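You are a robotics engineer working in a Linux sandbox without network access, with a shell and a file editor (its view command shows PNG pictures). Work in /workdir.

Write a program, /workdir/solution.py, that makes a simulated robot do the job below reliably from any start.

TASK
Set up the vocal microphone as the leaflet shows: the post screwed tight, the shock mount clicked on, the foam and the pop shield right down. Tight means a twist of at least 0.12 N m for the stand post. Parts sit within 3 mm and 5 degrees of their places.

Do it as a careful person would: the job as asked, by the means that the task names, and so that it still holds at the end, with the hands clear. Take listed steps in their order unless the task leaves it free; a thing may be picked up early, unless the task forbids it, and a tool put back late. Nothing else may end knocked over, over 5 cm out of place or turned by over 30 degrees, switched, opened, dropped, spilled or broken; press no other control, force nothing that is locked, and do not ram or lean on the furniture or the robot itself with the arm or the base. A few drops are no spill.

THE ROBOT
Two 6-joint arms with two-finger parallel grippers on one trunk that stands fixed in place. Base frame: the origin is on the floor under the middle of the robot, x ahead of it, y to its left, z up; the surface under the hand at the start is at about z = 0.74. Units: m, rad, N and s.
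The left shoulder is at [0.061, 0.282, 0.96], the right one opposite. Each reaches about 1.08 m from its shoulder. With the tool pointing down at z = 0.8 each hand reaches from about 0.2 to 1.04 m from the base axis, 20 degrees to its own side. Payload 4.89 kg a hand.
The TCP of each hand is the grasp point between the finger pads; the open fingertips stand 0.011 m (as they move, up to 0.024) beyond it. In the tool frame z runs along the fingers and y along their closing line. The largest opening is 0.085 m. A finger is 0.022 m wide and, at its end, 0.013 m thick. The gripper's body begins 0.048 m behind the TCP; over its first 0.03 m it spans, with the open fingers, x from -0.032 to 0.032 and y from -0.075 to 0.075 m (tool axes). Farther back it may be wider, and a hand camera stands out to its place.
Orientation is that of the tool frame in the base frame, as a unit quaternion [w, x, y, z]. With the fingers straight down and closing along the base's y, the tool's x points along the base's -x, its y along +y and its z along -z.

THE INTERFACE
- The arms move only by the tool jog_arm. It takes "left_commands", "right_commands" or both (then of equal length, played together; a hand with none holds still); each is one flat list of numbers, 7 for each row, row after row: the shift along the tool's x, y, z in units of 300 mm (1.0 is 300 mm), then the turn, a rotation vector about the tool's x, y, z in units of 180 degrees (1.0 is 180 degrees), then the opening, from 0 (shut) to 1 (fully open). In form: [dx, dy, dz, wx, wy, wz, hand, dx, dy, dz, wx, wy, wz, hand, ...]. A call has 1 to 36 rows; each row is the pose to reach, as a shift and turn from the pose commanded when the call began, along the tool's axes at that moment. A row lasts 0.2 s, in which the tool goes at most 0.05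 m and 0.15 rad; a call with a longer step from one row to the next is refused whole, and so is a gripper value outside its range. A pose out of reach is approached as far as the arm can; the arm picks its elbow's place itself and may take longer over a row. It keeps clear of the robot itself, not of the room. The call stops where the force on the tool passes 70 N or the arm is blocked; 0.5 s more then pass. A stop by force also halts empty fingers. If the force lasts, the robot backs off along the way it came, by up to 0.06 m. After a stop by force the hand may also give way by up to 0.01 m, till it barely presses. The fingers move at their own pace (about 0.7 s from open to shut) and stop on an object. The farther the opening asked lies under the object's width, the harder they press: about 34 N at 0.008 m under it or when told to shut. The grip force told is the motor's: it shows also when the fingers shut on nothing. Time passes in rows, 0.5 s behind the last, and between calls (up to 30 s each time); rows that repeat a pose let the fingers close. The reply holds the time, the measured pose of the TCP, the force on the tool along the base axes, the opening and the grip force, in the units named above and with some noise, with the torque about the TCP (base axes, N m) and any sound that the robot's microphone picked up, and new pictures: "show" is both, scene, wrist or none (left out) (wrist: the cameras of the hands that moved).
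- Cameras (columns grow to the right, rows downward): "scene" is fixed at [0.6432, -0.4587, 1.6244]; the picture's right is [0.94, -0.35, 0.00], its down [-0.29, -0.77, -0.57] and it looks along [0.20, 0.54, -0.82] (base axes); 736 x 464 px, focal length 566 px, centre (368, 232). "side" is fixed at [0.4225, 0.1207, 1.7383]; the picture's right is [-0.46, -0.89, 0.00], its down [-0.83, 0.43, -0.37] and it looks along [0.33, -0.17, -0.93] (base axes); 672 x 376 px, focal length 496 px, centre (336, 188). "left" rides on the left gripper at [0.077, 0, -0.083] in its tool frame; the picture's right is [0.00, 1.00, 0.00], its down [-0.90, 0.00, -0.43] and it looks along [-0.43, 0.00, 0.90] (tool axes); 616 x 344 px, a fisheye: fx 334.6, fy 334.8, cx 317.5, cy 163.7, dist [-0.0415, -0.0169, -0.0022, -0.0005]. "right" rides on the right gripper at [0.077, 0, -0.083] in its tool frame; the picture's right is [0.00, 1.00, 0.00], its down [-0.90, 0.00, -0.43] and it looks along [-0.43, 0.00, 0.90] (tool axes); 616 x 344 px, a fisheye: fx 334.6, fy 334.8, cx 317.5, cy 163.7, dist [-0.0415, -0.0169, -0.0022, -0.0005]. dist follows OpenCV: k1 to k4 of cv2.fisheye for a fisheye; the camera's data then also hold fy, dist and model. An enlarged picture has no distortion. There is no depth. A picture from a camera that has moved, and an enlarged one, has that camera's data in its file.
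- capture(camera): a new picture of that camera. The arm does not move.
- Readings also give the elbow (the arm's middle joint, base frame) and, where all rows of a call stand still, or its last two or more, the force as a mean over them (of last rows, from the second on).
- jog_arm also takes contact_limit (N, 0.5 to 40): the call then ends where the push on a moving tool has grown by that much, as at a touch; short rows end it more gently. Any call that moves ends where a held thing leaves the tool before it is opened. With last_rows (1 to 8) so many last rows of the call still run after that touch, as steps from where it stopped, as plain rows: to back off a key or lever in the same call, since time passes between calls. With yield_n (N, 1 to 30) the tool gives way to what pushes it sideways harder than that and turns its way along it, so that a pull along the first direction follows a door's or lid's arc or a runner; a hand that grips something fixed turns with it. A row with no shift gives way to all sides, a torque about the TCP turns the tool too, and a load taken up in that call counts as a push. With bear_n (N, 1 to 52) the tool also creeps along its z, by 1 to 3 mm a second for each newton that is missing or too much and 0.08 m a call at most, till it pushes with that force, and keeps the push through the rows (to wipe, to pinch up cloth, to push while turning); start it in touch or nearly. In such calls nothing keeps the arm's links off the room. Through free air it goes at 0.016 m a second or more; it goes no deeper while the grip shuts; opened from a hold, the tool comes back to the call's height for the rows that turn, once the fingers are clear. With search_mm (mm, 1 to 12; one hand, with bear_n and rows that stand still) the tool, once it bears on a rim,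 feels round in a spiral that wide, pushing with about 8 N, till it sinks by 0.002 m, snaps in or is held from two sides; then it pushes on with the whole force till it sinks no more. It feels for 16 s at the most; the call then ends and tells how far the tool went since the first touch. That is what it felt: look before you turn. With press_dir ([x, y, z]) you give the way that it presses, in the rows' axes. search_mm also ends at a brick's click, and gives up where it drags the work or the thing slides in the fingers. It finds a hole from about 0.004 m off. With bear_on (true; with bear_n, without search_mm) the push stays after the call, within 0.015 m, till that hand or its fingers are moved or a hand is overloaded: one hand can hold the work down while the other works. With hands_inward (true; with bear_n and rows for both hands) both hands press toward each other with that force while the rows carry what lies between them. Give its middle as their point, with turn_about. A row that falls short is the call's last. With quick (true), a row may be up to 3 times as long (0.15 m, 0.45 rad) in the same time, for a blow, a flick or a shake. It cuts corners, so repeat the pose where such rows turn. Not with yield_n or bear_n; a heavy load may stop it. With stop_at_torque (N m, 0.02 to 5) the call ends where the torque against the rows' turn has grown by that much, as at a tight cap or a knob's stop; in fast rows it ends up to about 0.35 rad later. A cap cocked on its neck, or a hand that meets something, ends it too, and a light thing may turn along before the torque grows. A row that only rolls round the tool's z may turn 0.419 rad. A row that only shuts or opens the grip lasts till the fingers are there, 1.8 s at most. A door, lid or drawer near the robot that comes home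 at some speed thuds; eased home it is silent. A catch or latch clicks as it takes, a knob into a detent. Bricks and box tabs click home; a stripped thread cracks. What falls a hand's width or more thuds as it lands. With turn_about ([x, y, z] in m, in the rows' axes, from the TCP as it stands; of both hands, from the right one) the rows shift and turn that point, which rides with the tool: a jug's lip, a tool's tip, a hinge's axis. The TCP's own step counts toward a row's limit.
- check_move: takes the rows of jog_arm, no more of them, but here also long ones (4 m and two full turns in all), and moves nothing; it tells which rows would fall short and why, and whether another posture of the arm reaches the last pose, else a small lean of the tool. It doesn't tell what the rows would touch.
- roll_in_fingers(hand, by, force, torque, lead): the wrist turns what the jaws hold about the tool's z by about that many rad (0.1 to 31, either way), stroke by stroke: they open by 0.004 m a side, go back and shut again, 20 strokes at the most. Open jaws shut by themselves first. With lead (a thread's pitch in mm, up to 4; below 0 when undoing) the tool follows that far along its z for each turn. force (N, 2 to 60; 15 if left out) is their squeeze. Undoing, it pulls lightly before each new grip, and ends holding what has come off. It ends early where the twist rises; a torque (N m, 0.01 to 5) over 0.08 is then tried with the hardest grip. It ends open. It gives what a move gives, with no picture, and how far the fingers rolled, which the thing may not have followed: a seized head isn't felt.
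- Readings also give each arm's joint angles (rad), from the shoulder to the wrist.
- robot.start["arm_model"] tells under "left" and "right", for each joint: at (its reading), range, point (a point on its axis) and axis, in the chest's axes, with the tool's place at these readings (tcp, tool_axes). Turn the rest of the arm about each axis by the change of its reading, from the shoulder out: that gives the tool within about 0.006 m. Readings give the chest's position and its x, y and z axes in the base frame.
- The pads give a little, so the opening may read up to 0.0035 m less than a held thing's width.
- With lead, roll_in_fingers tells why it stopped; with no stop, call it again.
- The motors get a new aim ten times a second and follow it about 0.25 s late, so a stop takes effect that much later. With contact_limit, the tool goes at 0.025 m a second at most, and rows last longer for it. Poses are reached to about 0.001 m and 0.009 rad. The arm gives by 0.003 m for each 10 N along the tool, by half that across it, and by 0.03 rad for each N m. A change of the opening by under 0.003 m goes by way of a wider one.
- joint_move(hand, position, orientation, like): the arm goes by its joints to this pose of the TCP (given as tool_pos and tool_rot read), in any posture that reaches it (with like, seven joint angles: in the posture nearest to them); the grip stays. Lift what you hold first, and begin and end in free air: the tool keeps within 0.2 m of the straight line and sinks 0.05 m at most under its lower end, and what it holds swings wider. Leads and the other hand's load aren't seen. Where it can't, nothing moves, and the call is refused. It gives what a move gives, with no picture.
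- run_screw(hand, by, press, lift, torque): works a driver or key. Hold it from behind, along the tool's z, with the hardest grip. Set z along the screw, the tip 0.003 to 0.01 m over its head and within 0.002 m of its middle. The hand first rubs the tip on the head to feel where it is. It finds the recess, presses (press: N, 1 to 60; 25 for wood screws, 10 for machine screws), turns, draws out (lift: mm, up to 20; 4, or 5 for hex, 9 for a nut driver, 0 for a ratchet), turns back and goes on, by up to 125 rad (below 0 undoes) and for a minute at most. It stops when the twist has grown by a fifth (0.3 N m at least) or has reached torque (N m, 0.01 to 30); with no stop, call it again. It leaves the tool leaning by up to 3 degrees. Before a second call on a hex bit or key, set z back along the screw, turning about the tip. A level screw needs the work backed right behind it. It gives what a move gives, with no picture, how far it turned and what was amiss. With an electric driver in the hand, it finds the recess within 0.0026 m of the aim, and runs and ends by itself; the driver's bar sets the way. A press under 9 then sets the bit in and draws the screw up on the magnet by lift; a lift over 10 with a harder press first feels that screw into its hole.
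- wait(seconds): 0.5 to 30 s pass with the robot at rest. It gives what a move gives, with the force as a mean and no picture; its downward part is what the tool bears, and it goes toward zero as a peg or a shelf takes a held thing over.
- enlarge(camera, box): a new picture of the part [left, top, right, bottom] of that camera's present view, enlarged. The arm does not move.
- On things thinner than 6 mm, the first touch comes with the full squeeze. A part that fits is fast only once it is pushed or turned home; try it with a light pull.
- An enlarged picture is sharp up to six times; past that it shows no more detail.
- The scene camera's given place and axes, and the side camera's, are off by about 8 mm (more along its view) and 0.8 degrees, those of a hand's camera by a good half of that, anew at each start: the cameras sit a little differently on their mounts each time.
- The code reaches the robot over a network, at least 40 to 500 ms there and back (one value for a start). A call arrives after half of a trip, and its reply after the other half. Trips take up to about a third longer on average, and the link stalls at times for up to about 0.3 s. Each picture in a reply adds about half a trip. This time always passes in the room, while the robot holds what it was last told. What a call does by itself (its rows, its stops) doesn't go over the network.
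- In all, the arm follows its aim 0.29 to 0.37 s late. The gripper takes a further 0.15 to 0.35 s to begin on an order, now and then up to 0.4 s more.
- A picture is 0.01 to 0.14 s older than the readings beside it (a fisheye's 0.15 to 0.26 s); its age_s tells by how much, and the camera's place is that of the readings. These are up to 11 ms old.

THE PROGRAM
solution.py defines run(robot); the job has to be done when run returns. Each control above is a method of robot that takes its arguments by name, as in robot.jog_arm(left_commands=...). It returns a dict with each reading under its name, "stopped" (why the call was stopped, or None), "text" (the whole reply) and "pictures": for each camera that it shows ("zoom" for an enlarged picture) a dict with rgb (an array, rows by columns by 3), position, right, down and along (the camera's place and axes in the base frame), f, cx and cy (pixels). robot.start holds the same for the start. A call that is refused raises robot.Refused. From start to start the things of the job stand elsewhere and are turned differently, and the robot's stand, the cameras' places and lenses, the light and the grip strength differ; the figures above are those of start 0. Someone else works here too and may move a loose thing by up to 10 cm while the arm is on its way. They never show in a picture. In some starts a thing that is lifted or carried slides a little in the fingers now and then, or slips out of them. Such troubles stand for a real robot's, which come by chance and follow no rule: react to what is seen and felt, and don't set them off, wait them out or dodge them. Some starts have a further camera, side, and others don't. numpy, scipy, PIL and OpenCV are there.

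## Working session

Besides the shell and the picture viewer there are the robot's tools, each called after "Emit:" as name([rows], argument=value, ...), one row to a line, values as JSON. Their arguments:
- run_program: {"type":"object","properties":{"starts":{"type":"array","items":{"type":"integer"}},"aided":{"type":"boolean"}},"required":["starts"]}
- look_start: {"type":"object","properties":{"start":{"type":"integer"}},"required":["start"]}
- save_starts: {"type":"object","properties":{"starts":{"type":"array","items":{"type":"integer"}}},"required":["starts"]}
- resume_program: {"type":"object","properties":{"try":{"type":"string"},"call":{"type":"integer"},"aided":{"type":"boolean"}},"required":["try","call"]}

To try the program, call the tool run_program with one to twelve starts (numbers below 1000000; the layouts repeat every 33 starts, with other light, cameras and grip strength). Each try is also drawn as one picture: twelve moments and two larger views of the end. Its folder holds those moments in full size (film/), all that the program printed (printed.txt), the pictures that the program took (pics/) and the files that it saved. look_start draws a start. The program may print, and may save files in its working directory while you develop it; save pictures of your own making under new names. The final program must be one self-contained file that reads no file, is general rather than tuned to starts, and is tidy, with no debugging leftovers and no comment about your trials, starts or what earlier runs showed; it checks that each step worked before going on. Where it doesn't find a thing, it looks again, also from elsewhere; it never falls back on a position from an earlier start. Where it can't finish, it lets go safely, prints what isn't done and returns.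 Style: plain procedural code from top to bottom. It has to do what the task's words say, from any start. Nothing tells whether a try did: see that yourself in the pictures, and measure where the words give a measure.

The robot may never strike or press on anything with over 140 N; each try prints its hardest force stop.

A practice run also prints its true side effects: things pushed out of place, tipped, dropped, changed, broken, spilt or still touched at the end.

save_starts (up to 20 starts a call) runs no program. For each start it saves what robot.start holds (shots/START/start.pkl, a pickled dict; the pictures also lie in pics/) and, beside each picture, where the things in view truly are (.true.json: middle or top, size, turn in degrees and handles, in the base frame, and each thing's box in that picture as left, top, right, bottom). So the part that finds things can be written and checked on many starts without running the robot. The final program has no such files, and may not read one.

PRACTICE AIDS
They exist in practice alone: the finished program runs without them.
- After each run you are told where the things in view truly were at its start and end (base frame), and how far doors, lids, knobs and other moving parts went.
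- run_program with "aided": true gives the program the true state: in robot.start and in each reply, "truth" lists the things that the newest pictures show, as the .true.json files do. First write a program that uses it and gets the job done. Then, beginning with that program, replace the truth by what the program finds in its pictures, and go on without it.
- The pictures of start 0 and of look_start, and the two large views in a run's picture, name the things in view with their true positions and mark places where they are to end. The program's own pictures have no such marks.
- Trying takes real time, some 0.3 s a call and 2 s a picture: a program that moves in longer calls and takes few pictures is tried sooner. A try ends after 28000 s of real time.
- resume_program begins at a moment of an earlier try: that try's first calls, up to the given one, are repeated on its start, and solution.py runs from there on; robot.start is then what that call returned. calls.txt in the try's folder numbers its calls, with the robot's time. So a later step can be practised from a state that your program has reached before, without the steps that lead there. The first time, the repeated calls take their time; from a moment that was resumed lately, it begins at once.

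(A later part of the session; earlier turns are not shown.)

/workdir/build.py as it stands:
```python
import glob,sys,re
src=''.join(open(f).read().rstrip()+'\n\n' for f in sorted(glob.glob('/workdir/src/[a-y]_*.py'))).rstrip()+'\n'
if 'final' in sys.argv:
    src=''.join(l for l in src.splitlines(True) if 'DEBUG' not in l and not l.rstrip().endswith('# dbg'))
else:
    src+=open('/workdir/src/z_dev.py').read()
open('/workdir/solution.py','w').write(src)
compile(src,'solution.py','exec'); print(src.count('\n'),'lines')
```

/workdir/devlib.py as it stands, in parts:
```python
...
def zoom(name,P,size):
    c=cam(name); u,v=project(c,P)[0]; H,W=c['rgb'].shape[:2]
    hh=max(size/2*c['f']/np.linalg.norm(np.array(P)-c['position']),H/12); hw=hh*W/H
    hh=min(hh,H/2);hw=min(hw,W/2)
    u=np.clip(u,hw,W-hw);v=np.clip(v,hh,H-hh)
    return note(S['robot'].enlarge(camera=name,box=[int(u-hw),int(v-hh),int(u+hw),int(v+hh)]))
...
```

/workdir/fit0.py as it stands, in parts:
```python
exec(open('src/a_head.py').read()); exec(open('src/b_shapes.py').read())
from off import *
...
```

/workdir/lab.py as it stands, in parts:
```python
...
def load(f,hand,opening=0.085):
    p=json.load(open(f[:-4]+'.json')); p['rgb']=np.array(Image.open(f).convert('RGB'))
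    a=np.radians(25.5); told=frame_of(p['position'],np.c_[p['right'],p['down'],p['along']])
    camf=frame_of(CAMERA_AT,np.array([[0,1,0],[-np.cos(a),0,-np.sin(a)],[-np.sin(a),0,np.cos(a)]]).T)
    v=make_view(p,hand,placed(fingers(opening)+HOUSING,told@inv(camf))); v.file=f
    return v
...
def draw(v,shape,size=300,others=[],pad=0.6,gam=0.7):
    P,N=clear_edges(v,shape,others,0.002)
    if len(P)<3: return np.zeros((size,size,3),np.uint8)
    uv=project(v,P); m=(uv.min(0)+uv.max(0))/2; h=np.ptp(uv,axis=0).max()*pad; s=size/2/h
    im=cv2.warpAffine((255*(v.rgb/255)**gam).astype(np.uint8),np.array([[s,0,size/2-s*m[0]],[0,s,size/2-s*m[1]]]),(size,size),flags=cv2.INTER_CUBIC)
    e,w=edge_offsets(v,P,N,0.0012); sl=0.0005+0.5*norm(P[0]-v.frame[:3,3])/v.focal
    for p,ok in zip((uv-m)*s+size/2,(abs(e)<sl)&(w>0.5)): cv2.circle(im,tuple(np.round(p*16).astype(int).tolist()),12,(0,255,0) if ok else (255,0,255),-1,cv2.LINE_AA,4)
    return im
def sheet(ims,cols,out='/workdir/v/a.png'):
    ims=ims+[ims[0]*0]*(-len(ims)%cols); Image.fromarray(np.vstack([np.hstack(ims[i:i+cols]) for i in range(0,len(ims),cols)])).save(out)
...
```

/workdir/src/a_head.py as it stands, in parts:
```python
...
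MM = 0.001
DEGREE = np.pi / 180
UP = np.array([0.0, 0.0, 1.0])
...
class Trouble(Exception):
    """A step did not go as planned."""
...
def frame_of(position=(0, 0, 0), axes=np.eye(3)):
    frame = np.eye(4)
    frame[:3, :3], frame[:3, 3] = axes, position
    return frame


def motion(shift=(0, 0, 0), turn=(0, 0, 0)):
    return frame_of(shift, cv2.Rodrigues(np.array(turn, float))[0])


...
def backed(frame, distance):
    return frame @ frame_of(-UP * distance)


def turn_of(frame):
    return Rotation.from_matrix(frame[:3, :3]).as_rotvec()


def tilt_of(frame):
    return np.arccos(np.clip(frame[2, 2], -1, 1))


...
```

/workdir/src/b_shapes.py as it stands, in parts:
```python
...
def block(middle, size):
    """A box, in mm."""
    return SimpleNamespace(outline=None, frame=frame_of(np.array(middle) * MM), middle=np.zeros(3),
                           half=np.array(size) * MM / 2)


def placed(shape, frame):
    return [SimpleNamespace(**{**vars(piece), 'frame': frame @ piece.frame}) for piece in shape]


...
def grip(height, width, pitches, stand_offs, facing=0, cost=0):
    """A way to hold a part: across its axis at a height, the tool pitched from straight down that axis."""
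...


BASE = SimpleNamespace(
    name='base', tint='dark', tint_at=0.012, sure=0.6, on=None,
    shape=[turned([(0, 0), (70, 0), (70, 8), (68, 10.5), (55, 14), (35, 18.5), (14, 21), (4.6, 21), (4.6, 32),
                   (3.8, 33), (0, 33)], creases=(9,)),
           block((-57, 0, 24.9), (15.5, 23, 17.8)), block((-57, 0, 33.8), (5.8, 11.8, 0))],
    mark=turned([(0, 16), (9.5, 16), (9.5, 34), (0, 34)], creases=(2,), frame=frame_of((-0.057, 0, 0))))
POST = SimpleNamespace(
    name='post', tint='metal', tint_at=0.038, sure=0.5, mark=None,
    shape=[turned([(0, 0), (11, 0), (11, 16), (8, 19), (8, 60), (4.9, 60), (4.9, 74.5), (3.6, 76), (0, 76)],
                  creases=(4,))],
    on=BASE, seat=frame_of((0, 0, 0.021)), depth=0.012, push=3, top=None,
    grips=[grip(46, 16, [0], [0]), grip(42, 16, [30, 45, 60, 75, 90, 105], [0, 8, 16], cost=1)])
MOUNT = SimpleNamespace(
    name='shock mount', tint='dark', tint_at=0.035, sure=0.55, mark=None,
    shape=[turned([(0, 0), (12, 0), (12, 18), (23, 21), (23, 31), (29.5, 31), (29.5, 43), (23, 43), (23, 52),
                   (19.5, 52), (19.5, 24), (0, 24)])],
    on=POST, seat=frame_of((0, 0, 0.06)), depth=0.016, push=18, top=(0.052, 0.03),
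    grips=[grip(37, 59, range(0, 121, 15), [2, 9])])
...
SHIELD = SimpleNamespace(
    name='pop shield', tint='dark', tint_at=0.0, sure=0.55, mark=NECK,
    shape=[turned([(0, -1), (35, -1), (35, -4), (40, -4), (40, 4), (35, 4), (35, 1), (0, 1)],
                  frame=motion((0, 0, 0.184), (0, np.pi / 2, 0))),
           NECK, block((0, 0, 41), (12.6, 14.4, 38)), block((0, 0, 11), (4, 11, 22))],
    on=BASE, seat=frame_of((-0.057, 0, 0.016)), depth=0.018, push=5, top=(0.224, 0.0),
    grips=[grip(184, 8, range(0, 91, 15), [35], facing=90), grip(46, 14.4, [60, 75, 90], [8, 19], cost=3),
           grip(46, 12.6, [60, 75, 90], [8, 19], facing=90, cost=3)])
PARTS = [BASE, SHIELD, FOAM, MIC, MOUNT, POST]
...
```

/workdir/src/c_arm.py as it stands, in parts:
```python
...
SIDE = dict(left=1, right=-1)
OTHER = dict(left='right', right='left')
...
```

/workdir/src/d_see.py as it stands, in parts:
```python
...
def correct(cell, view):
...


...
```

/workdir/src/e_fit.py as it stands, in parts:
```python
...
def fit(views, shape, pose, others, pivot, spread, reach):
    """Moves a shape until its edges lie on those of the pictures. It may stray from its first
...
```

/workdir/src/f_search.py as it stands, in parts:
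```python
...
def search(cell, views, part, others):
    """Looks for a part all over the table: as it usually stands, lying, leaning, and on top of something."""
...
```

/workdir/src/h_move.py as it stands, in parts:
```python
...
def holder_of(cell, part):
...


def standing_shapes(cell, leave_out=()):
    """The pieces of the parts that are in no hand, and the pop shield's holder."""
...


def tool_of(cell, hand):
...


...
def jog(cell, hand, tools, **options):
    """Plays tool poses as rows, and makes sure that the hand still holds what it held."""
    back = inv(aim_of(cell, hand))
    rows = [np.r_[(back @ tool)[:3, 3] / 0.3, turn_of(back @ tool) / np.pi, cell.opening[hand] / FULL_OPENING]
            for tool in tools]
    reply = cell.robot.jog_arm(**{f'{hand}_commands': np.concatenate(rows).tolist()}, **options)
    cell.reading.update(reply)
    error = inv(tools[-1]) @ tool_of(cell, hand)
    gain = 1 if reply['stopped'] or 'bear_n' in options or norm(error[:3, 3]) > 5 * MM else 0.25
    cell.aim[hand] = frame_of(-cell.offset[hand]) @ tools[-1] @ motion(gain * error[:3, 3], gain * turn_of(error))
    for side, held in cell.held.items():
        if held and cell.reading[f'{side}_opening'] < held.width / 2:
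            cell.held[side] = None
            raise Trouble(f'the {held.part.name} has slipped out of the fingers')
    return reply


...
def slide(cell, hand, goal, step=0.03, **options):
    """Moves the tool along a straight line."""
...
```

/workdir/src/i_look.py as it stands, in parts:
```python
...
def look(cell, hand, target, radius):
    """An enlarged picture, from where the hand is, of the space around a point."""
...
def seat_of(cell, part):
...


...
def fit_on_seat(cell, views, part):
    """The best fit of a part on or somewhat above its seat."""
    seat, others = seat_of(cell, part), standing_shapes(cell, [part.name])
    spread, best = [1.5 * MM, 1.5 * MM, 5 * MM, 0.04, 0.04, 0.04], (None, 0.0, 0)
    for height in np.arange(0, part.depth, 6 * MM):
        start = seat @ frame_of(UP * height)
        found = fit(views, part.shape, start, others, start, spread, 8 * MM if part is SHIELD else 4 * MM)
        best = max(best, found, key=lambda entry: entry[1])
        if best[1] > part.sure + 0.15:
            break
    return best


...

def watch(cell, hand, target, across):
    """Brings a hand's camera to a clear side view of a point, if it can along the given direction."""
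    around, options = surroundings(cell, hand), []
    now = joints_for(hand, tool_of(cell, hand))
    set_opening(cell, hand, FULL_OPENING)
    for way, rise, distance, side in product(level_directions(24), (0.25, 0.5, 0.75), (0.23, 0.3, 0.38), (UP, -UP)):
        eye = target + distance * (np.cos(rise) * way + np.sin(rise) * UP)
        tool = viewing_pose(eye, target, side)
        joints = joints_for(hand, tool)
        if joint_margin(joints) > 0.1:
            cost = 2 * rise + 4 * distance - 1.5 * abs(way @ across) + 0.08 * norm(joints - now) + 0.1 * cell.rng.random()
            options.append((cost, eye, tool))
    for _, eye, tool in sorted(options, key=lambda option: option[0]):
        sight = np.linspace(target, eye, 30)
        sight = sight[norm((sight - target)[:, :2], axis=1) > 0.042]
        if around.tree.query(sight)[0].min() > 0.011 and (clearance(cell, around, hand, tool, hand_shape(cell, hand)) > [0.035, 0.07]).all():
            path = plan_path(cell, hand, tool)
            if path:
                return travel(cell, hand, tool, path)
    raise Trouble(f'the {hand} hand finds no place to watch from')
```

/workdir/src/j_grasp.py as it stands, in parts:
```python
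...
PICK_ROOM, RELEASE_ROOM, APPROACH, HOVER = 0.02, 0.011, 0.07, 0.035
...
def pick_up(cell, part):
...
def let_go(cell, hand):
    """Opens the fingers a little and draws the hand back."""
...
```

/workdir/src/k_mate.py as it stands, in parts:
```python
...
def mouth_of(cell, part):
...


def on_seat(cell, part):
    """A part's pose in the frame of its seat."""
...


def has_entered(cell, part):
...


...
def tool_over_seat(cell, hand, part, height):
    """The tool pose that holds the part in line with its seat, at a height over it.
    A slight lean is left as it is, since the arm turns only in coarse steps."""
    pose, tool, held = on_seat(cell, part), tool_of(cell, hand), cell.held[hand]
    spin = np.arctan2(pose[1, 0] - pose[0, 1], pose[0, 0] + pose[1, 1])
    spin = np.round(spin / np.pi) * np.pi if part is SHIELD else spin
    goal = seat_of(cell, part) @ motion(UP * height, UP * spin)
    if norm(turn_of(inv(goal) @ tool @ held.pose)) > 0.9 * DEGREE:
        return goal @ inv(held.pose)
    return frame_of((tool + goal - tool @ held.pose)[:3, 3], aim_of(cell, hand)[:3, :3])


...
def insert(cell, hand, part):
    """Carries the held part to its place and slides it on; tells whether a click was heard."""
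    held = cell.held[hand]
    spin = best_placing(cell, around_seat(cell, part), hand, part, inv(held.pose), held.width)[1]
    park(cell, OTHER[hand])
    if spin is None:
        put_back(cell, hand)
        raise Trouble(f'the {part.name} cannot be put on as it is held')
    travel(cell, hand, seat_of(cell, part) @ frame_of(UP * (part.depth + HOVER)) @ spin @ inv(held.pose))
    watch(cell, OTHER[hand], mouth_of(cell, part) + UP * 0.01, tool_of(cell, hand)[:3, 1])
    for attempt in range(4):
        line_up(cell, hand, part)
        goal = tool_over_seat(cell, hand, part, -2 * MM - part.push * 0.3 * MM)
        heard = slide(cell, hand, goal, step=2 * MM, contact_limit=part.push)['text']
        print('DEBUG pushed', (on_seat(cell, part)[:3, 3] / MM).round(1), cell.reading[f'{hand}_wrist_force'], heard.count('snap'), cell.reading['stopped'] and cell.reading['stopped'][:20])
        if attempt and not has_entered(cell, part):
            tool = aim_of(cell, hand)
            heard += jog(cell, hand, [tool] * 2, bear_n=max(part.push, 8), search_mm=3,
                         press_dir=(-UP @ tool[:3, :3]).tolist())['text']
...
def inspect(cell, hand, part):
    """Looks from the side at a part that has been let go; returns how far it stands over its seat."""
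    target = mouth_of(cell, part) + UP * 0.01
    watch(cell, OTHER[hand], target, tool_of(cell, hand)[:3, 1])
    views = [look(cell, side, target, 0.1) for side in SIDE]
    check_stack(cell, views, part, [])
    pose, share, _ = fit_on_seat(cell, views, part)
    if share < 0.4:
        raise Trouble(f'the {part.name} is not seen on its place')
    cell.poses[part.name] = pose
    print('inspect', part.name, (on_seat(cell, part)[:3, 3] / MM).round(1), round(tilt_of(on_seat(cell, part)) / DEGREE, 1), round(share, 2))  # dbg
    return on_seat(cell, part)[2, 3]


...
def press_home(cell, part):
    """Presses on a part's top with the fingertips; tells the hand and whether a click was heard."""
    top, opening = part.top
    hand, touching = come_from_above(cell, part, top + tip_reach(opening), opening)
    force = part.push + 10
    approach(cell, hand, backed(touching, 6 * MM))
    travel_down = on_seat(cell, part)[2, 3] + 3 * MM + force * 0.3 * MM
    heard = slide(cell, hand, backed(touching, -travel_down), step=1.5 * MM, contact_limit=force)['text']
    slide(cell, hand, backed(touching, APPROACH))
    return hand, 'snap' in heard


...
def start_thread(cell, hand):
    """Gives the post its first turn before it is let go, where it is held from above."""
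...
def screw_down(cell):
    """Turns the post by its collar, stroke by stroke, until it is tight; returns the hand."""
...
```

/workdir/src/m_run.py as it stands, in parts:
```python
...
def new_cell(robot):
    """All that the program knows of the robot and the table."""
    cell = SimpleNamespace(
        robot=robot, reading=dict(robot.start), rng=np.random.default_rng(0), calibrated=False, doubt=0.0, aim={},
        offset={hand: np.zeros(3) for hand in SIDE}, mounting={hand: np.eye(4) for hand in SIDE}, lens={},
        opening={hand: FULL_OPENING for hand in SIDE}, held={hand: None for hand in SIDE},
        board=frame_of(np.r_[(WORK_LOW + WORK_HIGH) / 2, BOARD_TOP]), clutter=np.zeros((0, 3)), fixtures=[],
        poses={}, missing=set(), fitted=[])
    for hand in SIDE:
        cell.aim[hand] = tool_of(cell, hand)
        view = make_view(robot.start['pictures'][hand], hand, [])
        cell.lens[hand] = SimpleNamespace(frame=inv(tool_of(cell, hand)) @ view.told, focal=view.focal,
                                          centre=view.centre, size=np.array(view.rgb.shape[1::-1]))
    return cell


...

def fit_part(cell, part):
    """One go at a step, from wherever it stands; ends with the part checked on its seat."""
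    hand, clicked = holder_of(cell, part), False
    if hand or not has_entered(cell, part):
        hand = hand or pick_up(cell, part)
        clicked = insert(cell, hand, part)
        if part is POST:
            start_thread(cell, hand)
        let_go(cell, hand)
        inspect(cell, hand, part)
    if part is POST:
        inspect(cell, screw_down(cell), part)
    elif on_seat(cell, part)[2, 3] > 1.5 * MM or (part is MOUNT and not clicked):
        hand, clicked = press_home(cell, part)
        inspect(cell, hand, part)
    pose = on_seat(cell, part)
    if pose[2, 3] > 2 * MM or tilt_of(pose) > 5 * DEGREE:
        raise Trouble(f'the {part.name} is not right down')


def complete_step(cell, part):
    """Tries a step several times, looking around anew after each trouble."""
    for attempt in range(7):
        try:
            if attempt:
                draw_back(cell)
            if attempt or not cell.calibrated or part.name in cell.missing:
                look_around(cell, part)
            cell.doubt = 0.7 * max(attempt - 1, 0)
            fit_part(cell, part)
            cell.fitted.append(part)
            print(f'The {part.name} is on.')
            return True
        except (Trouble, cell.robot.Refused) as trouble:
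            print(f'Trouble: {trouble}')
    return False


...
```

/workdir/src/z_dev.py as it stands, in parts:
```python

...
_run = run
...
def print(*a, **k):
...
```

View /workdir/v/a.png

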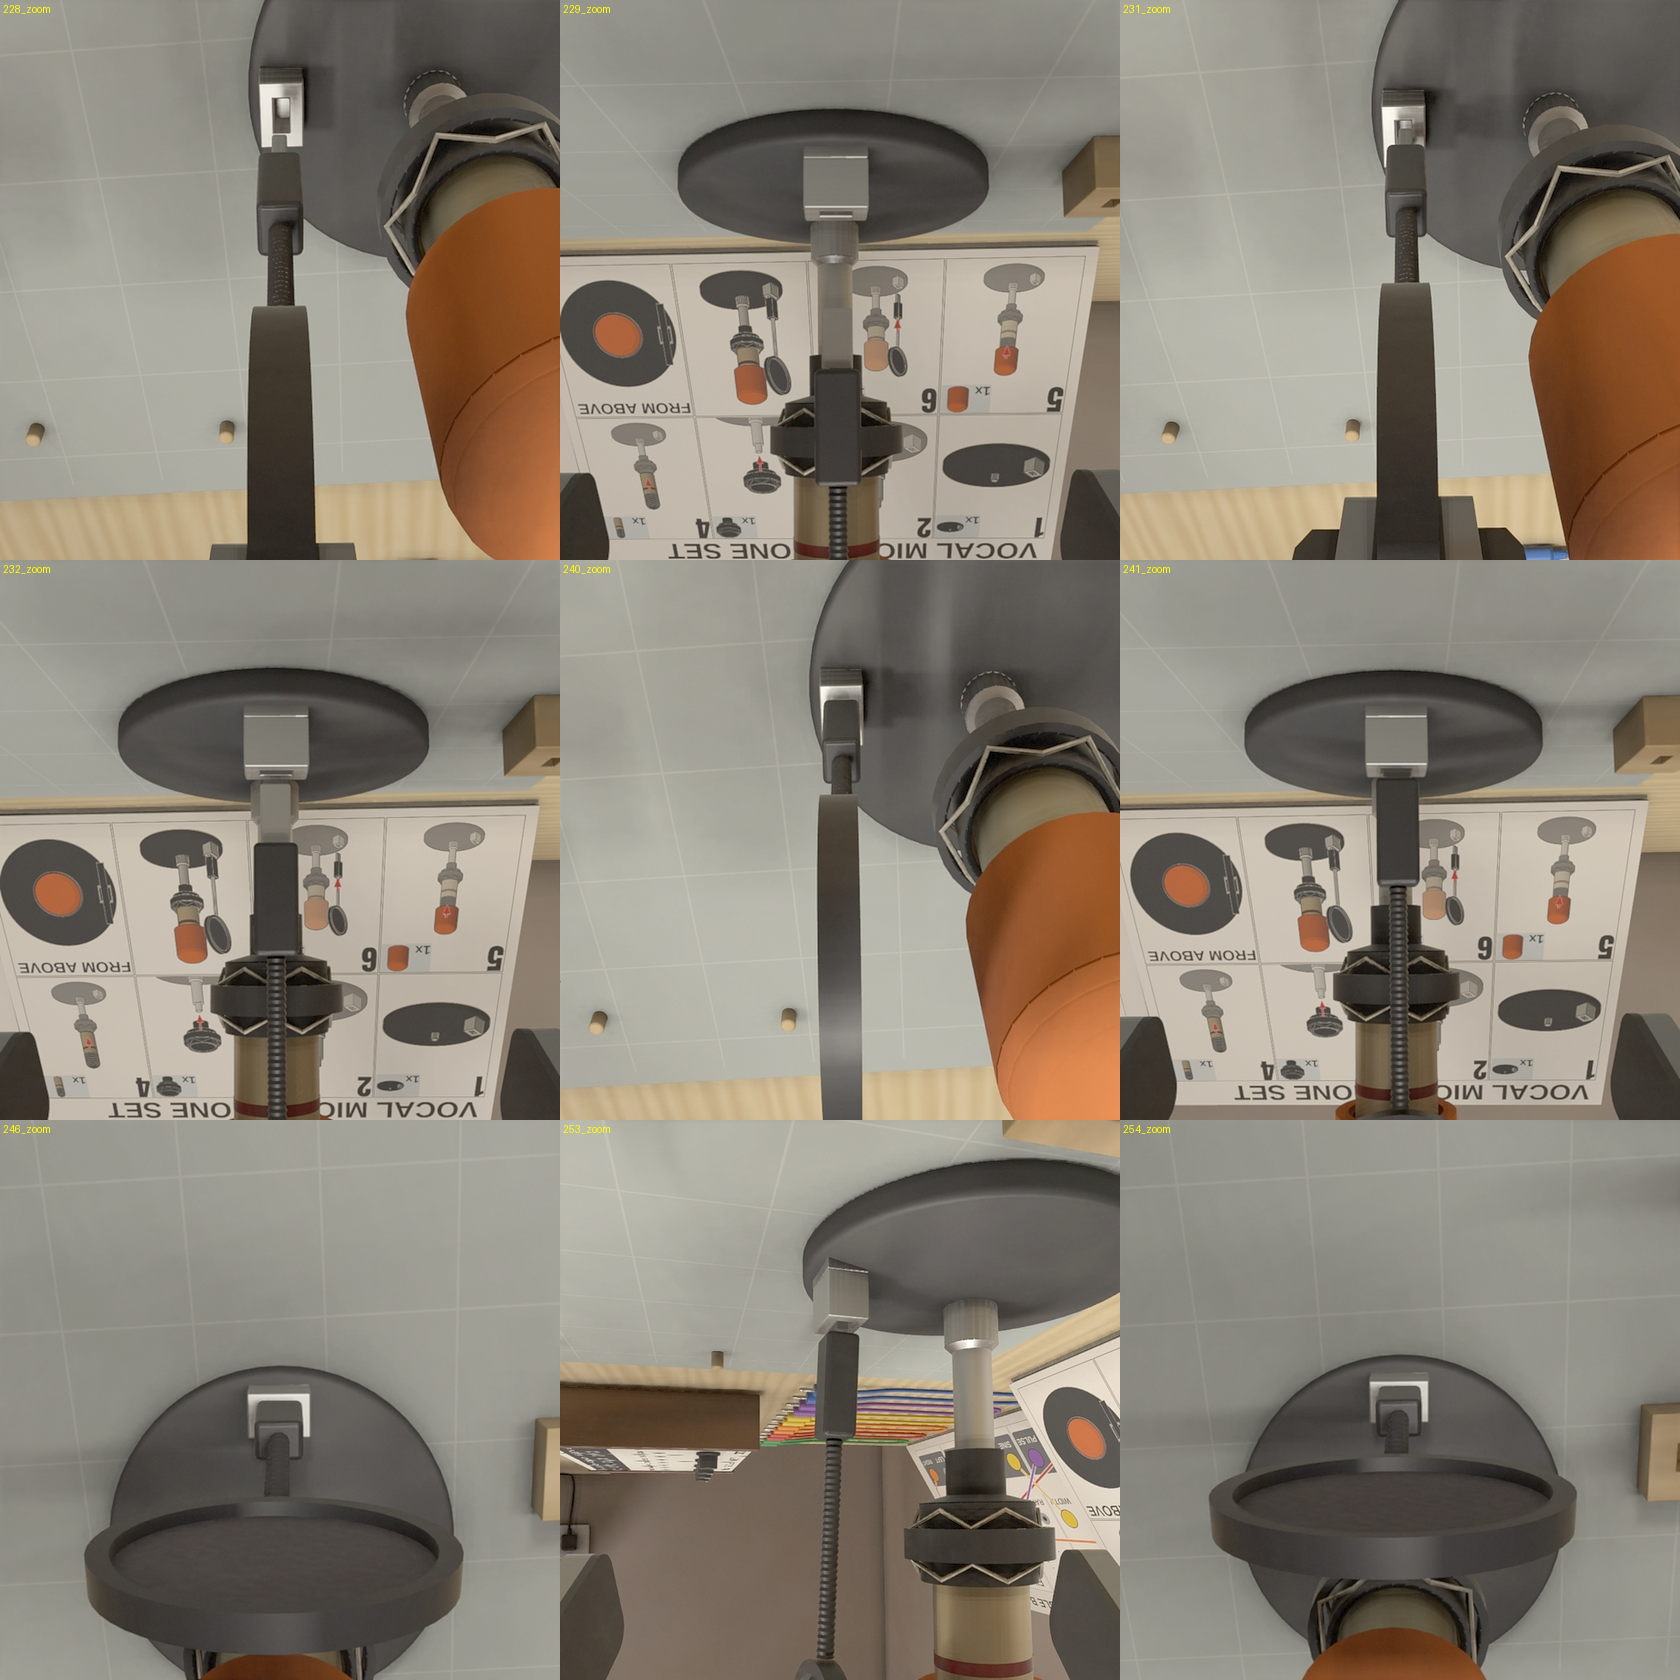

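```bash
cd /workdir; cat >> lab.py <<'E'
def run_cell(run,n):
    c=SimpleNamespace(**pickle.load(open(f'/workdir/runs/{run}/cell{n}.pkl','rb')))
    by={p.name:p for p in PARTS}; c.fitted=[by[p.name] for p in c.fitted]
    for h in c.held.values():
        if h: h.part=by[h.part.name]
    return c
def run_view(run,k,c,hand=None,opening=0.085):
    f=f'/workdir/runs/{run}/pics/{k:03d}_zoom.png'; p=json.load(open(f[:-4]+'.json'))
    v=load(f,hand or p.get('camera') or p.get('of'),opening); correct(c,v); return v
E
cat runs/025_start44/pics/241_zoom.json; cat > t3.py <<'E'
from lab import *
R='025_start44'; c=run_cell(R,6); print(c.poses['base'])
V=[run_view(R,240,c,'left',0.02),run_view(R,241,c,'right'),run_view(R,253,c,'right')]
ims=[]
for z in (0,1.6):
  p=seat_of(c,SHIELD)@frame_of(UP*z*MM)
  ims.append(draw(V[1],placed(SHIELD.shape[2:],p)+placed(BASE.shape[1:],c.poses['base']),700))
p=c.poses['pop shield']; print(on_seat(c,SHIELD))
ims.append(draw(V[2],placed(SHIELD.shape[2:],p)+placed(BASE.shape[1:],c.poses['base']),700))
sheet(ims,3)
E
python t3.py
```

```text
{"position": [0.541, -0.0109, 0.8544], "right": [-0.002, 1.0, 0.0029], "down": [0.0854, -0.0028, 0.9963], "along": [0.9963, 0.0023, -0.0854], "f": 627.6, "cx": 313.0, "cy": 373.0, "age_s": 0.164}[[ 0.999  0.034  0.     0.818]
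 [-0.034  0.999 -0.    -0.013]
 [-0.     0.     1.     0.752]
 [ 0.     0.     0.     1.   ]]
[[-0.999  0.003 -0.052 -0.   ]
 [-0.003 -1.    -0.001  0.   ]
 [-0.052 -0.001  0.999 -0.   ]
 [ 0.     0.     0.     1.   ]]
```

View /workdir/v/a.png

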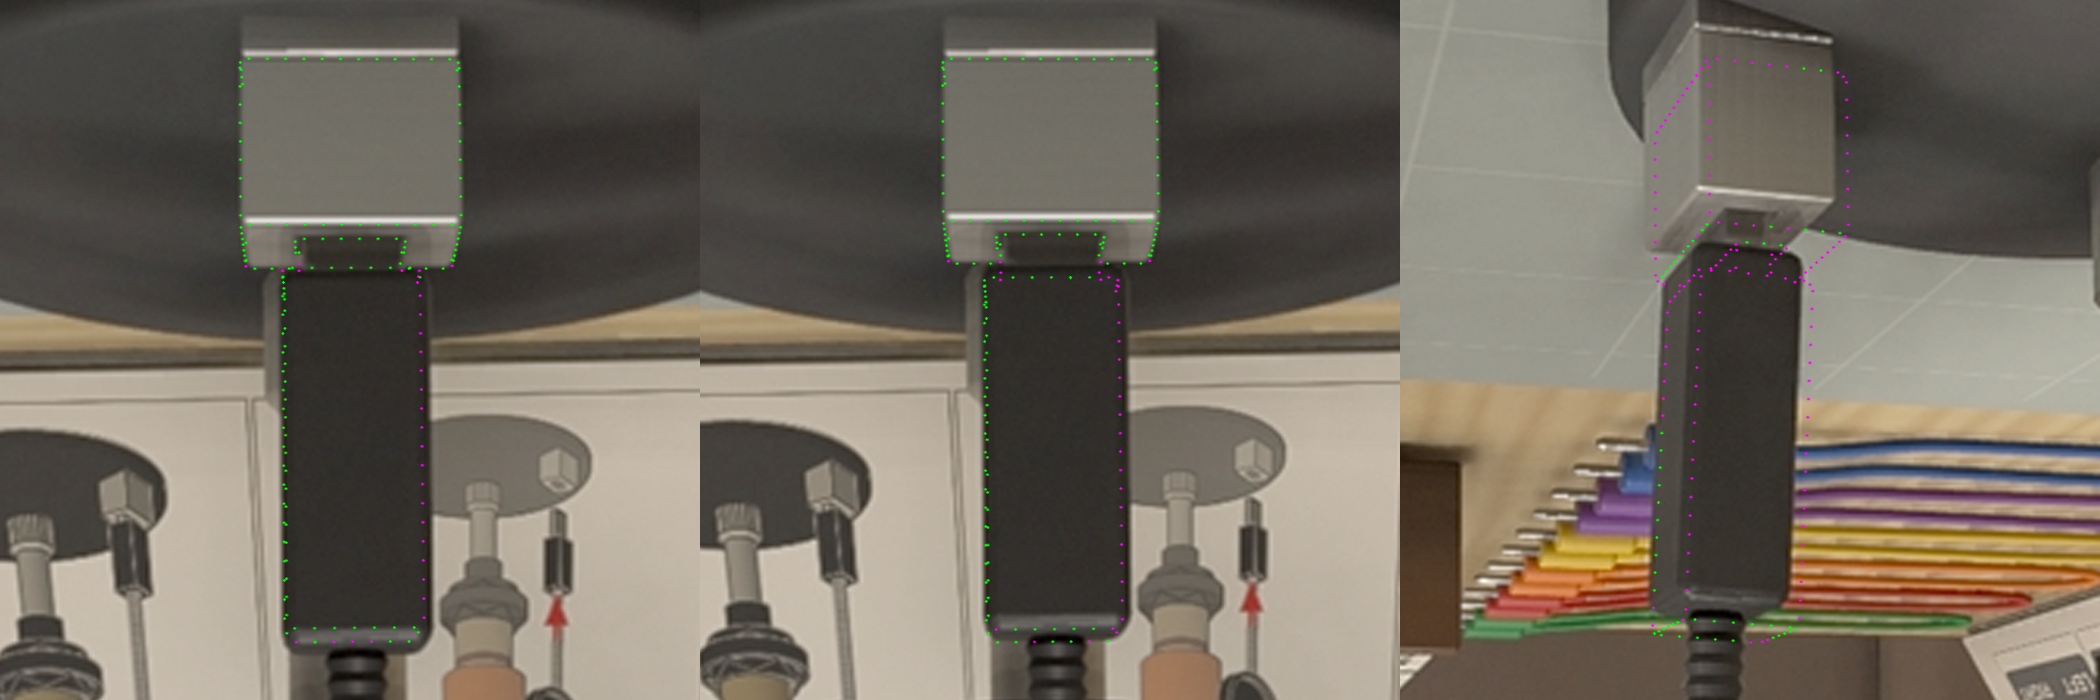

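```bash
cd /workdir; for r in 023_start64 025_start36 025_start35; do echo $r; ls runs/$r/pics | grep png | tail -26 | cut -c1-3| tr '\n' ' '; ls runs/$r | grep cell | tr '\n' ' '; echo; done
cat > t3.py <<'E'
from lab import *
import glob
sets=[]
for R,n,idx in (('025_start44',6,-24),('023_start64',5,-2),('025_start36',5,-2),('025_start35',7,-17)):
    c=run_cell(R,n); ks=[int(f.split('/')[-1][:3]) for f in sorted(glob.glob(f'runs/{R}/pics/*zoom.png'))]
    if R=='025_start44': idx=-17
    k=ks[idx:][:2]; print(R,k)
    sets.append((c,[run_view(R,k[0],c,'left',0.02),run_view(R,k[1],c,'right')]))
for size,mid in (((12.6,14.4,38),41),((13.2,15.2,39.5),41.75),((13,15,39.6),41.8),((13.6,15.6,39.4),41.9),((14,16,40),42),((12.6,15.4,39.4),41.8)):
  SHIELD.shape[2]=block((0,0,mid),size); out=[]
  for c,V in sets:
    seat=seat_of(c,SHIELD); others=standing_shapes(c,['pop shield'])
    for z in (0,2):
      st=seat@frame_of(UP*z*MM); p,sh,k=fit(V,SHIELD.shape,st,others,st,[1.5*MM,1.5*MM,5*MM,0.04,0.04,0.04],8*MM)
      out.append('%4.1f %.2f'%((inv(seat)@p)[2,3]/MM,sh))
  print(size,' | '.join(out))
E
python t3.py
```

```text
023_start64
201 212 213 217 228 229 235 236 246 247 252 263 264 269 270 281 282 286 297 298 304 305 310 311 321 322 cell1.pkl cell2.pkl cell3.pkl cell4.pkl cell5.pkl 
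025_start36
156 159 160 168 169 174 183 184 186 187 195 196 201 209 210 212 213 220 221 226 234 235 237 238 245 246 cell1.pkl cell2.pkl cell3.pkl cell4.pkl cell5.pkl 
025_start35
241 242 250 251 256 264 265 269 270 278 279 284 290 291 297 299 301 303 305 307 311 314 316 318 320 322 cell1.pkl cell2.pkl cell3.pkl cell4.pkl cell5.pkl cell6.pkl cell7.pkl 
025_start44 [240, 241]
023_start64 [321, 322]
025_start36 [245, 246]
025_start35 [278, 279]
(12.6, 14.4, 38)  1.6 0.81 |  1.7 0.81 | -0.2 0.82 |  1.7 0.79 |  1.0 0.74 |  1.1 0.74 |  1.7 0.71 |  1.8 0.71
(13.2, 15.2, 39.5)  0.4 0.83 |  0.5 0.83 | -3.1 0.76 |  0.3 0.82 |  0.5 0.68 |  0.6 0.67 | -1.7 0.74 |  6.4 0.72
(13, 15, 39.6)  0.4 0.84 |  0.5 0.85 | -3.1 0.75 |  0.4 0.82 |  0.6 0.67 |  0.6 0.66 | -1.7 0.73 |  6.3 0.68
(13.6, 15.6, 39.4)  0.1 0.76 |  0.2 0.77 | -3.2 0.73 | -0.2 0.82 |  0.3 0.67 |  0.4 0.66 | -1.8 0.75 |  6.4 0.74
(14, 16, 40)  0.2 0.78 |  0.3 0.78 | -3.6 0.69 |  5.6 0.65 |  0.6 0.68 |  0.7 0.68 | -2.2 0.75 |  5.9 0.73
(12.6, 15.4, 39.4)  0.2 0.86 |  0.3 0.86 | -3.1 0.77 | -0.2 0.84 |  0.4 0.69 |  0.5 0.67 | -1.5 0.75 |  6.7 0.72
```

```bash
cd /workdir; cat > ed.py <<'E'
def sub(f,a,b):
    f='/workdir/src/'+f+'.py'; s=open(f).read(); assert s.count(a)==1,(f,a,s.count(a)); open(f,'w').write(s.replace(a,b))
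def between(f,a,b,new):
    f='/workdir/src/'+f+'.py'; s=open(f).read(); i=s.index(a); j=s.index(b,i) if b else len(s); open(f,'w').write(s[:i]+new+s[j:])
E
python - <<'E'
from ed import *
sub('h_move',"norm(error[:3, 3]) > 5 * MM else","norm(error[:3, 3]) > 1.2 * MM else")
sub('h_move',"""    gain = 1 if reply['stopped'] or 'bear_n' in options or norm(error[:3, 3]) > 1.2 * MM else 0.25
    cell.aim[hand] = frame_of(-cell.offset[hand]) @ tools[-1] @ motion(gain * error[:3, 3], gain * turn_of(error))
""","""    # A small miss is the arm's own coarseness; a larger one means that its aim lies elsewhere.
    shift, turn = (miss if norm(miss) > coarseness else miss / 4
                   for miss, coarseness in ((error[:3, 3], 1.2 * MM), (turn_of(error), 0.009)))
    cell.aim[hand] = frame_of(-cell.offset[hand]) @ tools[-1] @ motion(shift, turn)
""")
sub('b_shapes',"block((0, 0, 41), (12.6, 14.4, 38))","block((0, 0, 41.8), (12.6, 15.4, 39.4))")
sub('b_shapes',"grip(46, 14.4,","grip(46, 16,")
sub('b_shapes',"grip(46, 12.6,","grip(46, 13.5,")
sub('b_shapes',"depth=0.012, push=3,","depth=0.012, push=6,")
sub('b_shapes',"push=5, top=(0.224, 0.0),","push=6, top=None,")
sub('i_look',"""    for height in np.arange(0, part.depth, 6 * MM):
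        start = seat @ frame_of(UP * height)
        found = fit(views, part.shape, start, others, start, spread, 8 * MM if part is SHIELD else 4 * MM)
""","""    leans = (0, 0.03, -0.03, 0.06, -0.06) if part is SHIELD else (0,)
    for height, lean in product(np.arange(0, part.depth, 6 * MM), leans):
        start = seat @ motion(UP * height, (0, lean, 0))
        found = fit(views, part.shape, start, others, start, spread, 4 * MM)
""")
sub('i_look',"def watch(cell, hand, target, across):","def watch(cell, hand, target, radius, across):")
sub('i_look','''a clear side view of a point, if it can along the given direction."""''','''a clear side view of the space around a point, if it can along a direction."""''')
sub('i_look',"(0.23, 0.3, 0.38), (UP, -UP)):","radius * np.array([2.3, 3, 3.8]), (UP, -UP)):")
sub('k_mate',"UP * 0.01, tool_of(cell, hand)[:3, 1])\n    for attempt","UP * 0.01, 0.1, tool_of(cell, hand)[:3, 1])\n    for attempt")
sub('k_mate',"""    target = mouth_of(cell, part) + UP * 0.01
    watch(cell, OTHER[hand], target, tool_of(cell, hand)[:3, 1])
    views = [look(cell, side, target, 0.1) for side in SIDE]
""","""    height, radius = (0.1, 0.13) if part is SHIELD else (0.01, 0.1)
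    target = mouth_of(cell, part) + UP * height
    watch(cell, OTHER[hand], target, radius, tool_of(cell, hand)[:3, 1])
    views = [look(cell, side, target, radius) for side in SIDE]
""")
sub('k_mate',"> 0.9 * DEGREE:","> 0.6 * DEGREE:")
sub('k_mate','''let go; returns how far it stands over its seat."""''','''let go, and refines its pose."""''')
sub('k_mate',"    return on_seat(cell, part)[2, 3]\n","")
between('m_run','def fit_part','def complete_step','''def put_on(cell, part):
    """Fetches a part, slides it on, lets go and looks at it; tells whether a click was heard."""
    hand = holder_of(cell, part) or pick_up(cell, part)
    clicked = insert(cell, hand, part)
    if part is POST:
        start_thread(cell, hand)
    let_go(cell, hand)
    inspect(cell, hand, part)
    return clicked


def sits_within(cell, part, gap, lean):
    pose = on_seat(cell, part)
    return pose[2, 3] < gap and tilt_of(pose) < lean


def fit_part(cell, part):
    """One go at a step, from wherever it stands; ends with the part checked on its seat."""
    clicked = False
    if holder_of(cell, part) or not has_entered(cell, part):
        clicked = put_on(cell, part)
    if part is POST:
        inspect(cell, screw_down(cell), part)
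    elif part is SHIELD:
        # Its socket is loose: a shield that leans is better set again than pressed.
        while cell.resettings and not sits_within(cell, part, 1.5 * MM, 1.3 * DEGREE):
            cell.resettings -= 1
            put_on(cell, part)
    elif not sits_within(cell, part, 1.5 * MM, 5 * DEGREE) or (part is MOUNT and not clicked):
        inspect(cell, press_home(cell, part), part)
    if not sits_within(cell, part, 2 * MM, 4.5 * DEGREE):
        raise Trouble(f'the {part.name} is not right down')


''')
sub('m_run',"poses={}, missing=set(), fitted=[])","poses={}, missing=set(), fitted=[], resettings=3)")
sub('k_mate','''fingertips; tells the hand and whether a click was heard."""''','''fingertips; returns the hand."""''')
sub('k_mate',"""    heard = slide(cell, hand, backed(touching, -travel_down), step=1.5 * MM, contact_limit=force)['text']
    slide(cell, hand, backed(touching, APPROACH))
    return hand, 'snap' in heard
""","""    slide(cell, hand, backed(touching, -travel_down), step=1.5 * MM, contact_limit=force)
    slide(cell, hand, backed(touching, APPROACH))
    return hand
""")
E
cat > rep.py <<'E'
import sys,re,glob
for d in sorted(glob.glob(f'/workdir/runs/{sys.argv[1]}_*')):
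    L=open(d+'/log.txt').read().splitlines(); print('==',d.split('/')[-1])
    g=[re.sub(r'.*grasp (.*) (left|right) cost (\S+) pitch (\S+)',lambda m:f'{m[1].split()[-1][:4]}:{m[2][0]}{m[4]}/{m[3]}',l) for l in L if ' grasp ' in l]
    print(' grasps',' '.join(g))
    print(' pushed',' '.join(re.sub(r'.*pushed (again )?\[(.*?)\].*',lambda m:('+' if m[1] else '')+m[2].split()[-1],l) for l in L if 'pushed' in l),
          '| twist',' '.join(l.split()[-1] for l in L if 'stroke' in l and l.split()[-1]!='0'), '| turn',' '.join(re.search(r'stroke (\S+)',l)[1] for l in L if 'stroke' in l and l.split()[-1]!='0'))
    print(' inspect',' '.join(re.sub(r'.*inspect (.*) \[(.*?)\] (\S+) (\S+)',lambda m:f'{m[1].split()[-1][:4]}:{m[2].split()[-1]}/{m[3]}/{m[4]}',l) for l in L if 'inspect' in l))
    for l in L:
        if 'Trouble' in l or 'Not done' in l: print(' ',l[-150:])
        m=re.search(r'held \[(.*?)\] (\S+)',l)
        if m and (max(abs(float(x)) for x in m[1].split())>3.5 or float(m[2])<0.6): print('  ',l[:11],l[l.index('held'):])
E
python build.py; python rep.py 025
```

```text
1490 lines
== 025_start35
 grasps post:l0/1.98 moun:r0/2.13 micr:r30/0.82 foam:r0/1.11 shie:l0/4.26
 pushed 9.9 10.1 -0.4 0. 0.4 3. +3.1 | twist 0.187 | turn 22.5
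 inspect post:5.2/0.1/0.81 post:0./0.1/0.84 moun:0.2/0.2/0.84 micr:-0.2/0.2/0.87 foam:0./0.3/0.95 shie:1.7/0.5/0.71
  [ 651  335] Trouble: the right hand falls short of its goal: None
   [ 917  502] held [ 1.3 -0.5  4.2] 0.95 126 off [ 2.7 -2.1 95.7] 0.4
  [1102  614]  stack [0.1 0.1 0. ] 0.3 0.76 472 [1102  614] Trouble: the pop shield is not seen on its place
== 025_start36
 grasps post:l0/2.6 moun:l0/0.62 micr:l30/0.91 foam:l15/1.8 shie:l0/4.36
 pushed 10. 5.7 0. 0.4 0. 0.9 | twist 0.188 | turn 23.6
 inspect post:5.6/0.1/0.81 post:-0.2/0.1/0.84 moun:-0./0.2/0.85 micr:-0./0.3/0.84 foam:0./0.1/0.94 shie:1./0.8/0.74
== 025_start44
 grasps post:r0/4.4 moun:r15/1.75 micr:r60/2.13 foam:l15/0.92 shie:l15/4.69
 pushed 6.4 -0.3 0.2 -0. 3.5 +2.3 | twist 0.177 | turn 22.7
 inspect post:5.3/0.1/0.85 post:0.3/0.1/0.85 moun:0.1/0.1/0.85 micr:-0.1/0.3/0.88 foam:-0.1/0.4/0.94 shie:1.6/0.3/0.81 shie:2.5/0.5/0.43
  [ 995  560] Trouble: the pop shield is not right down
```

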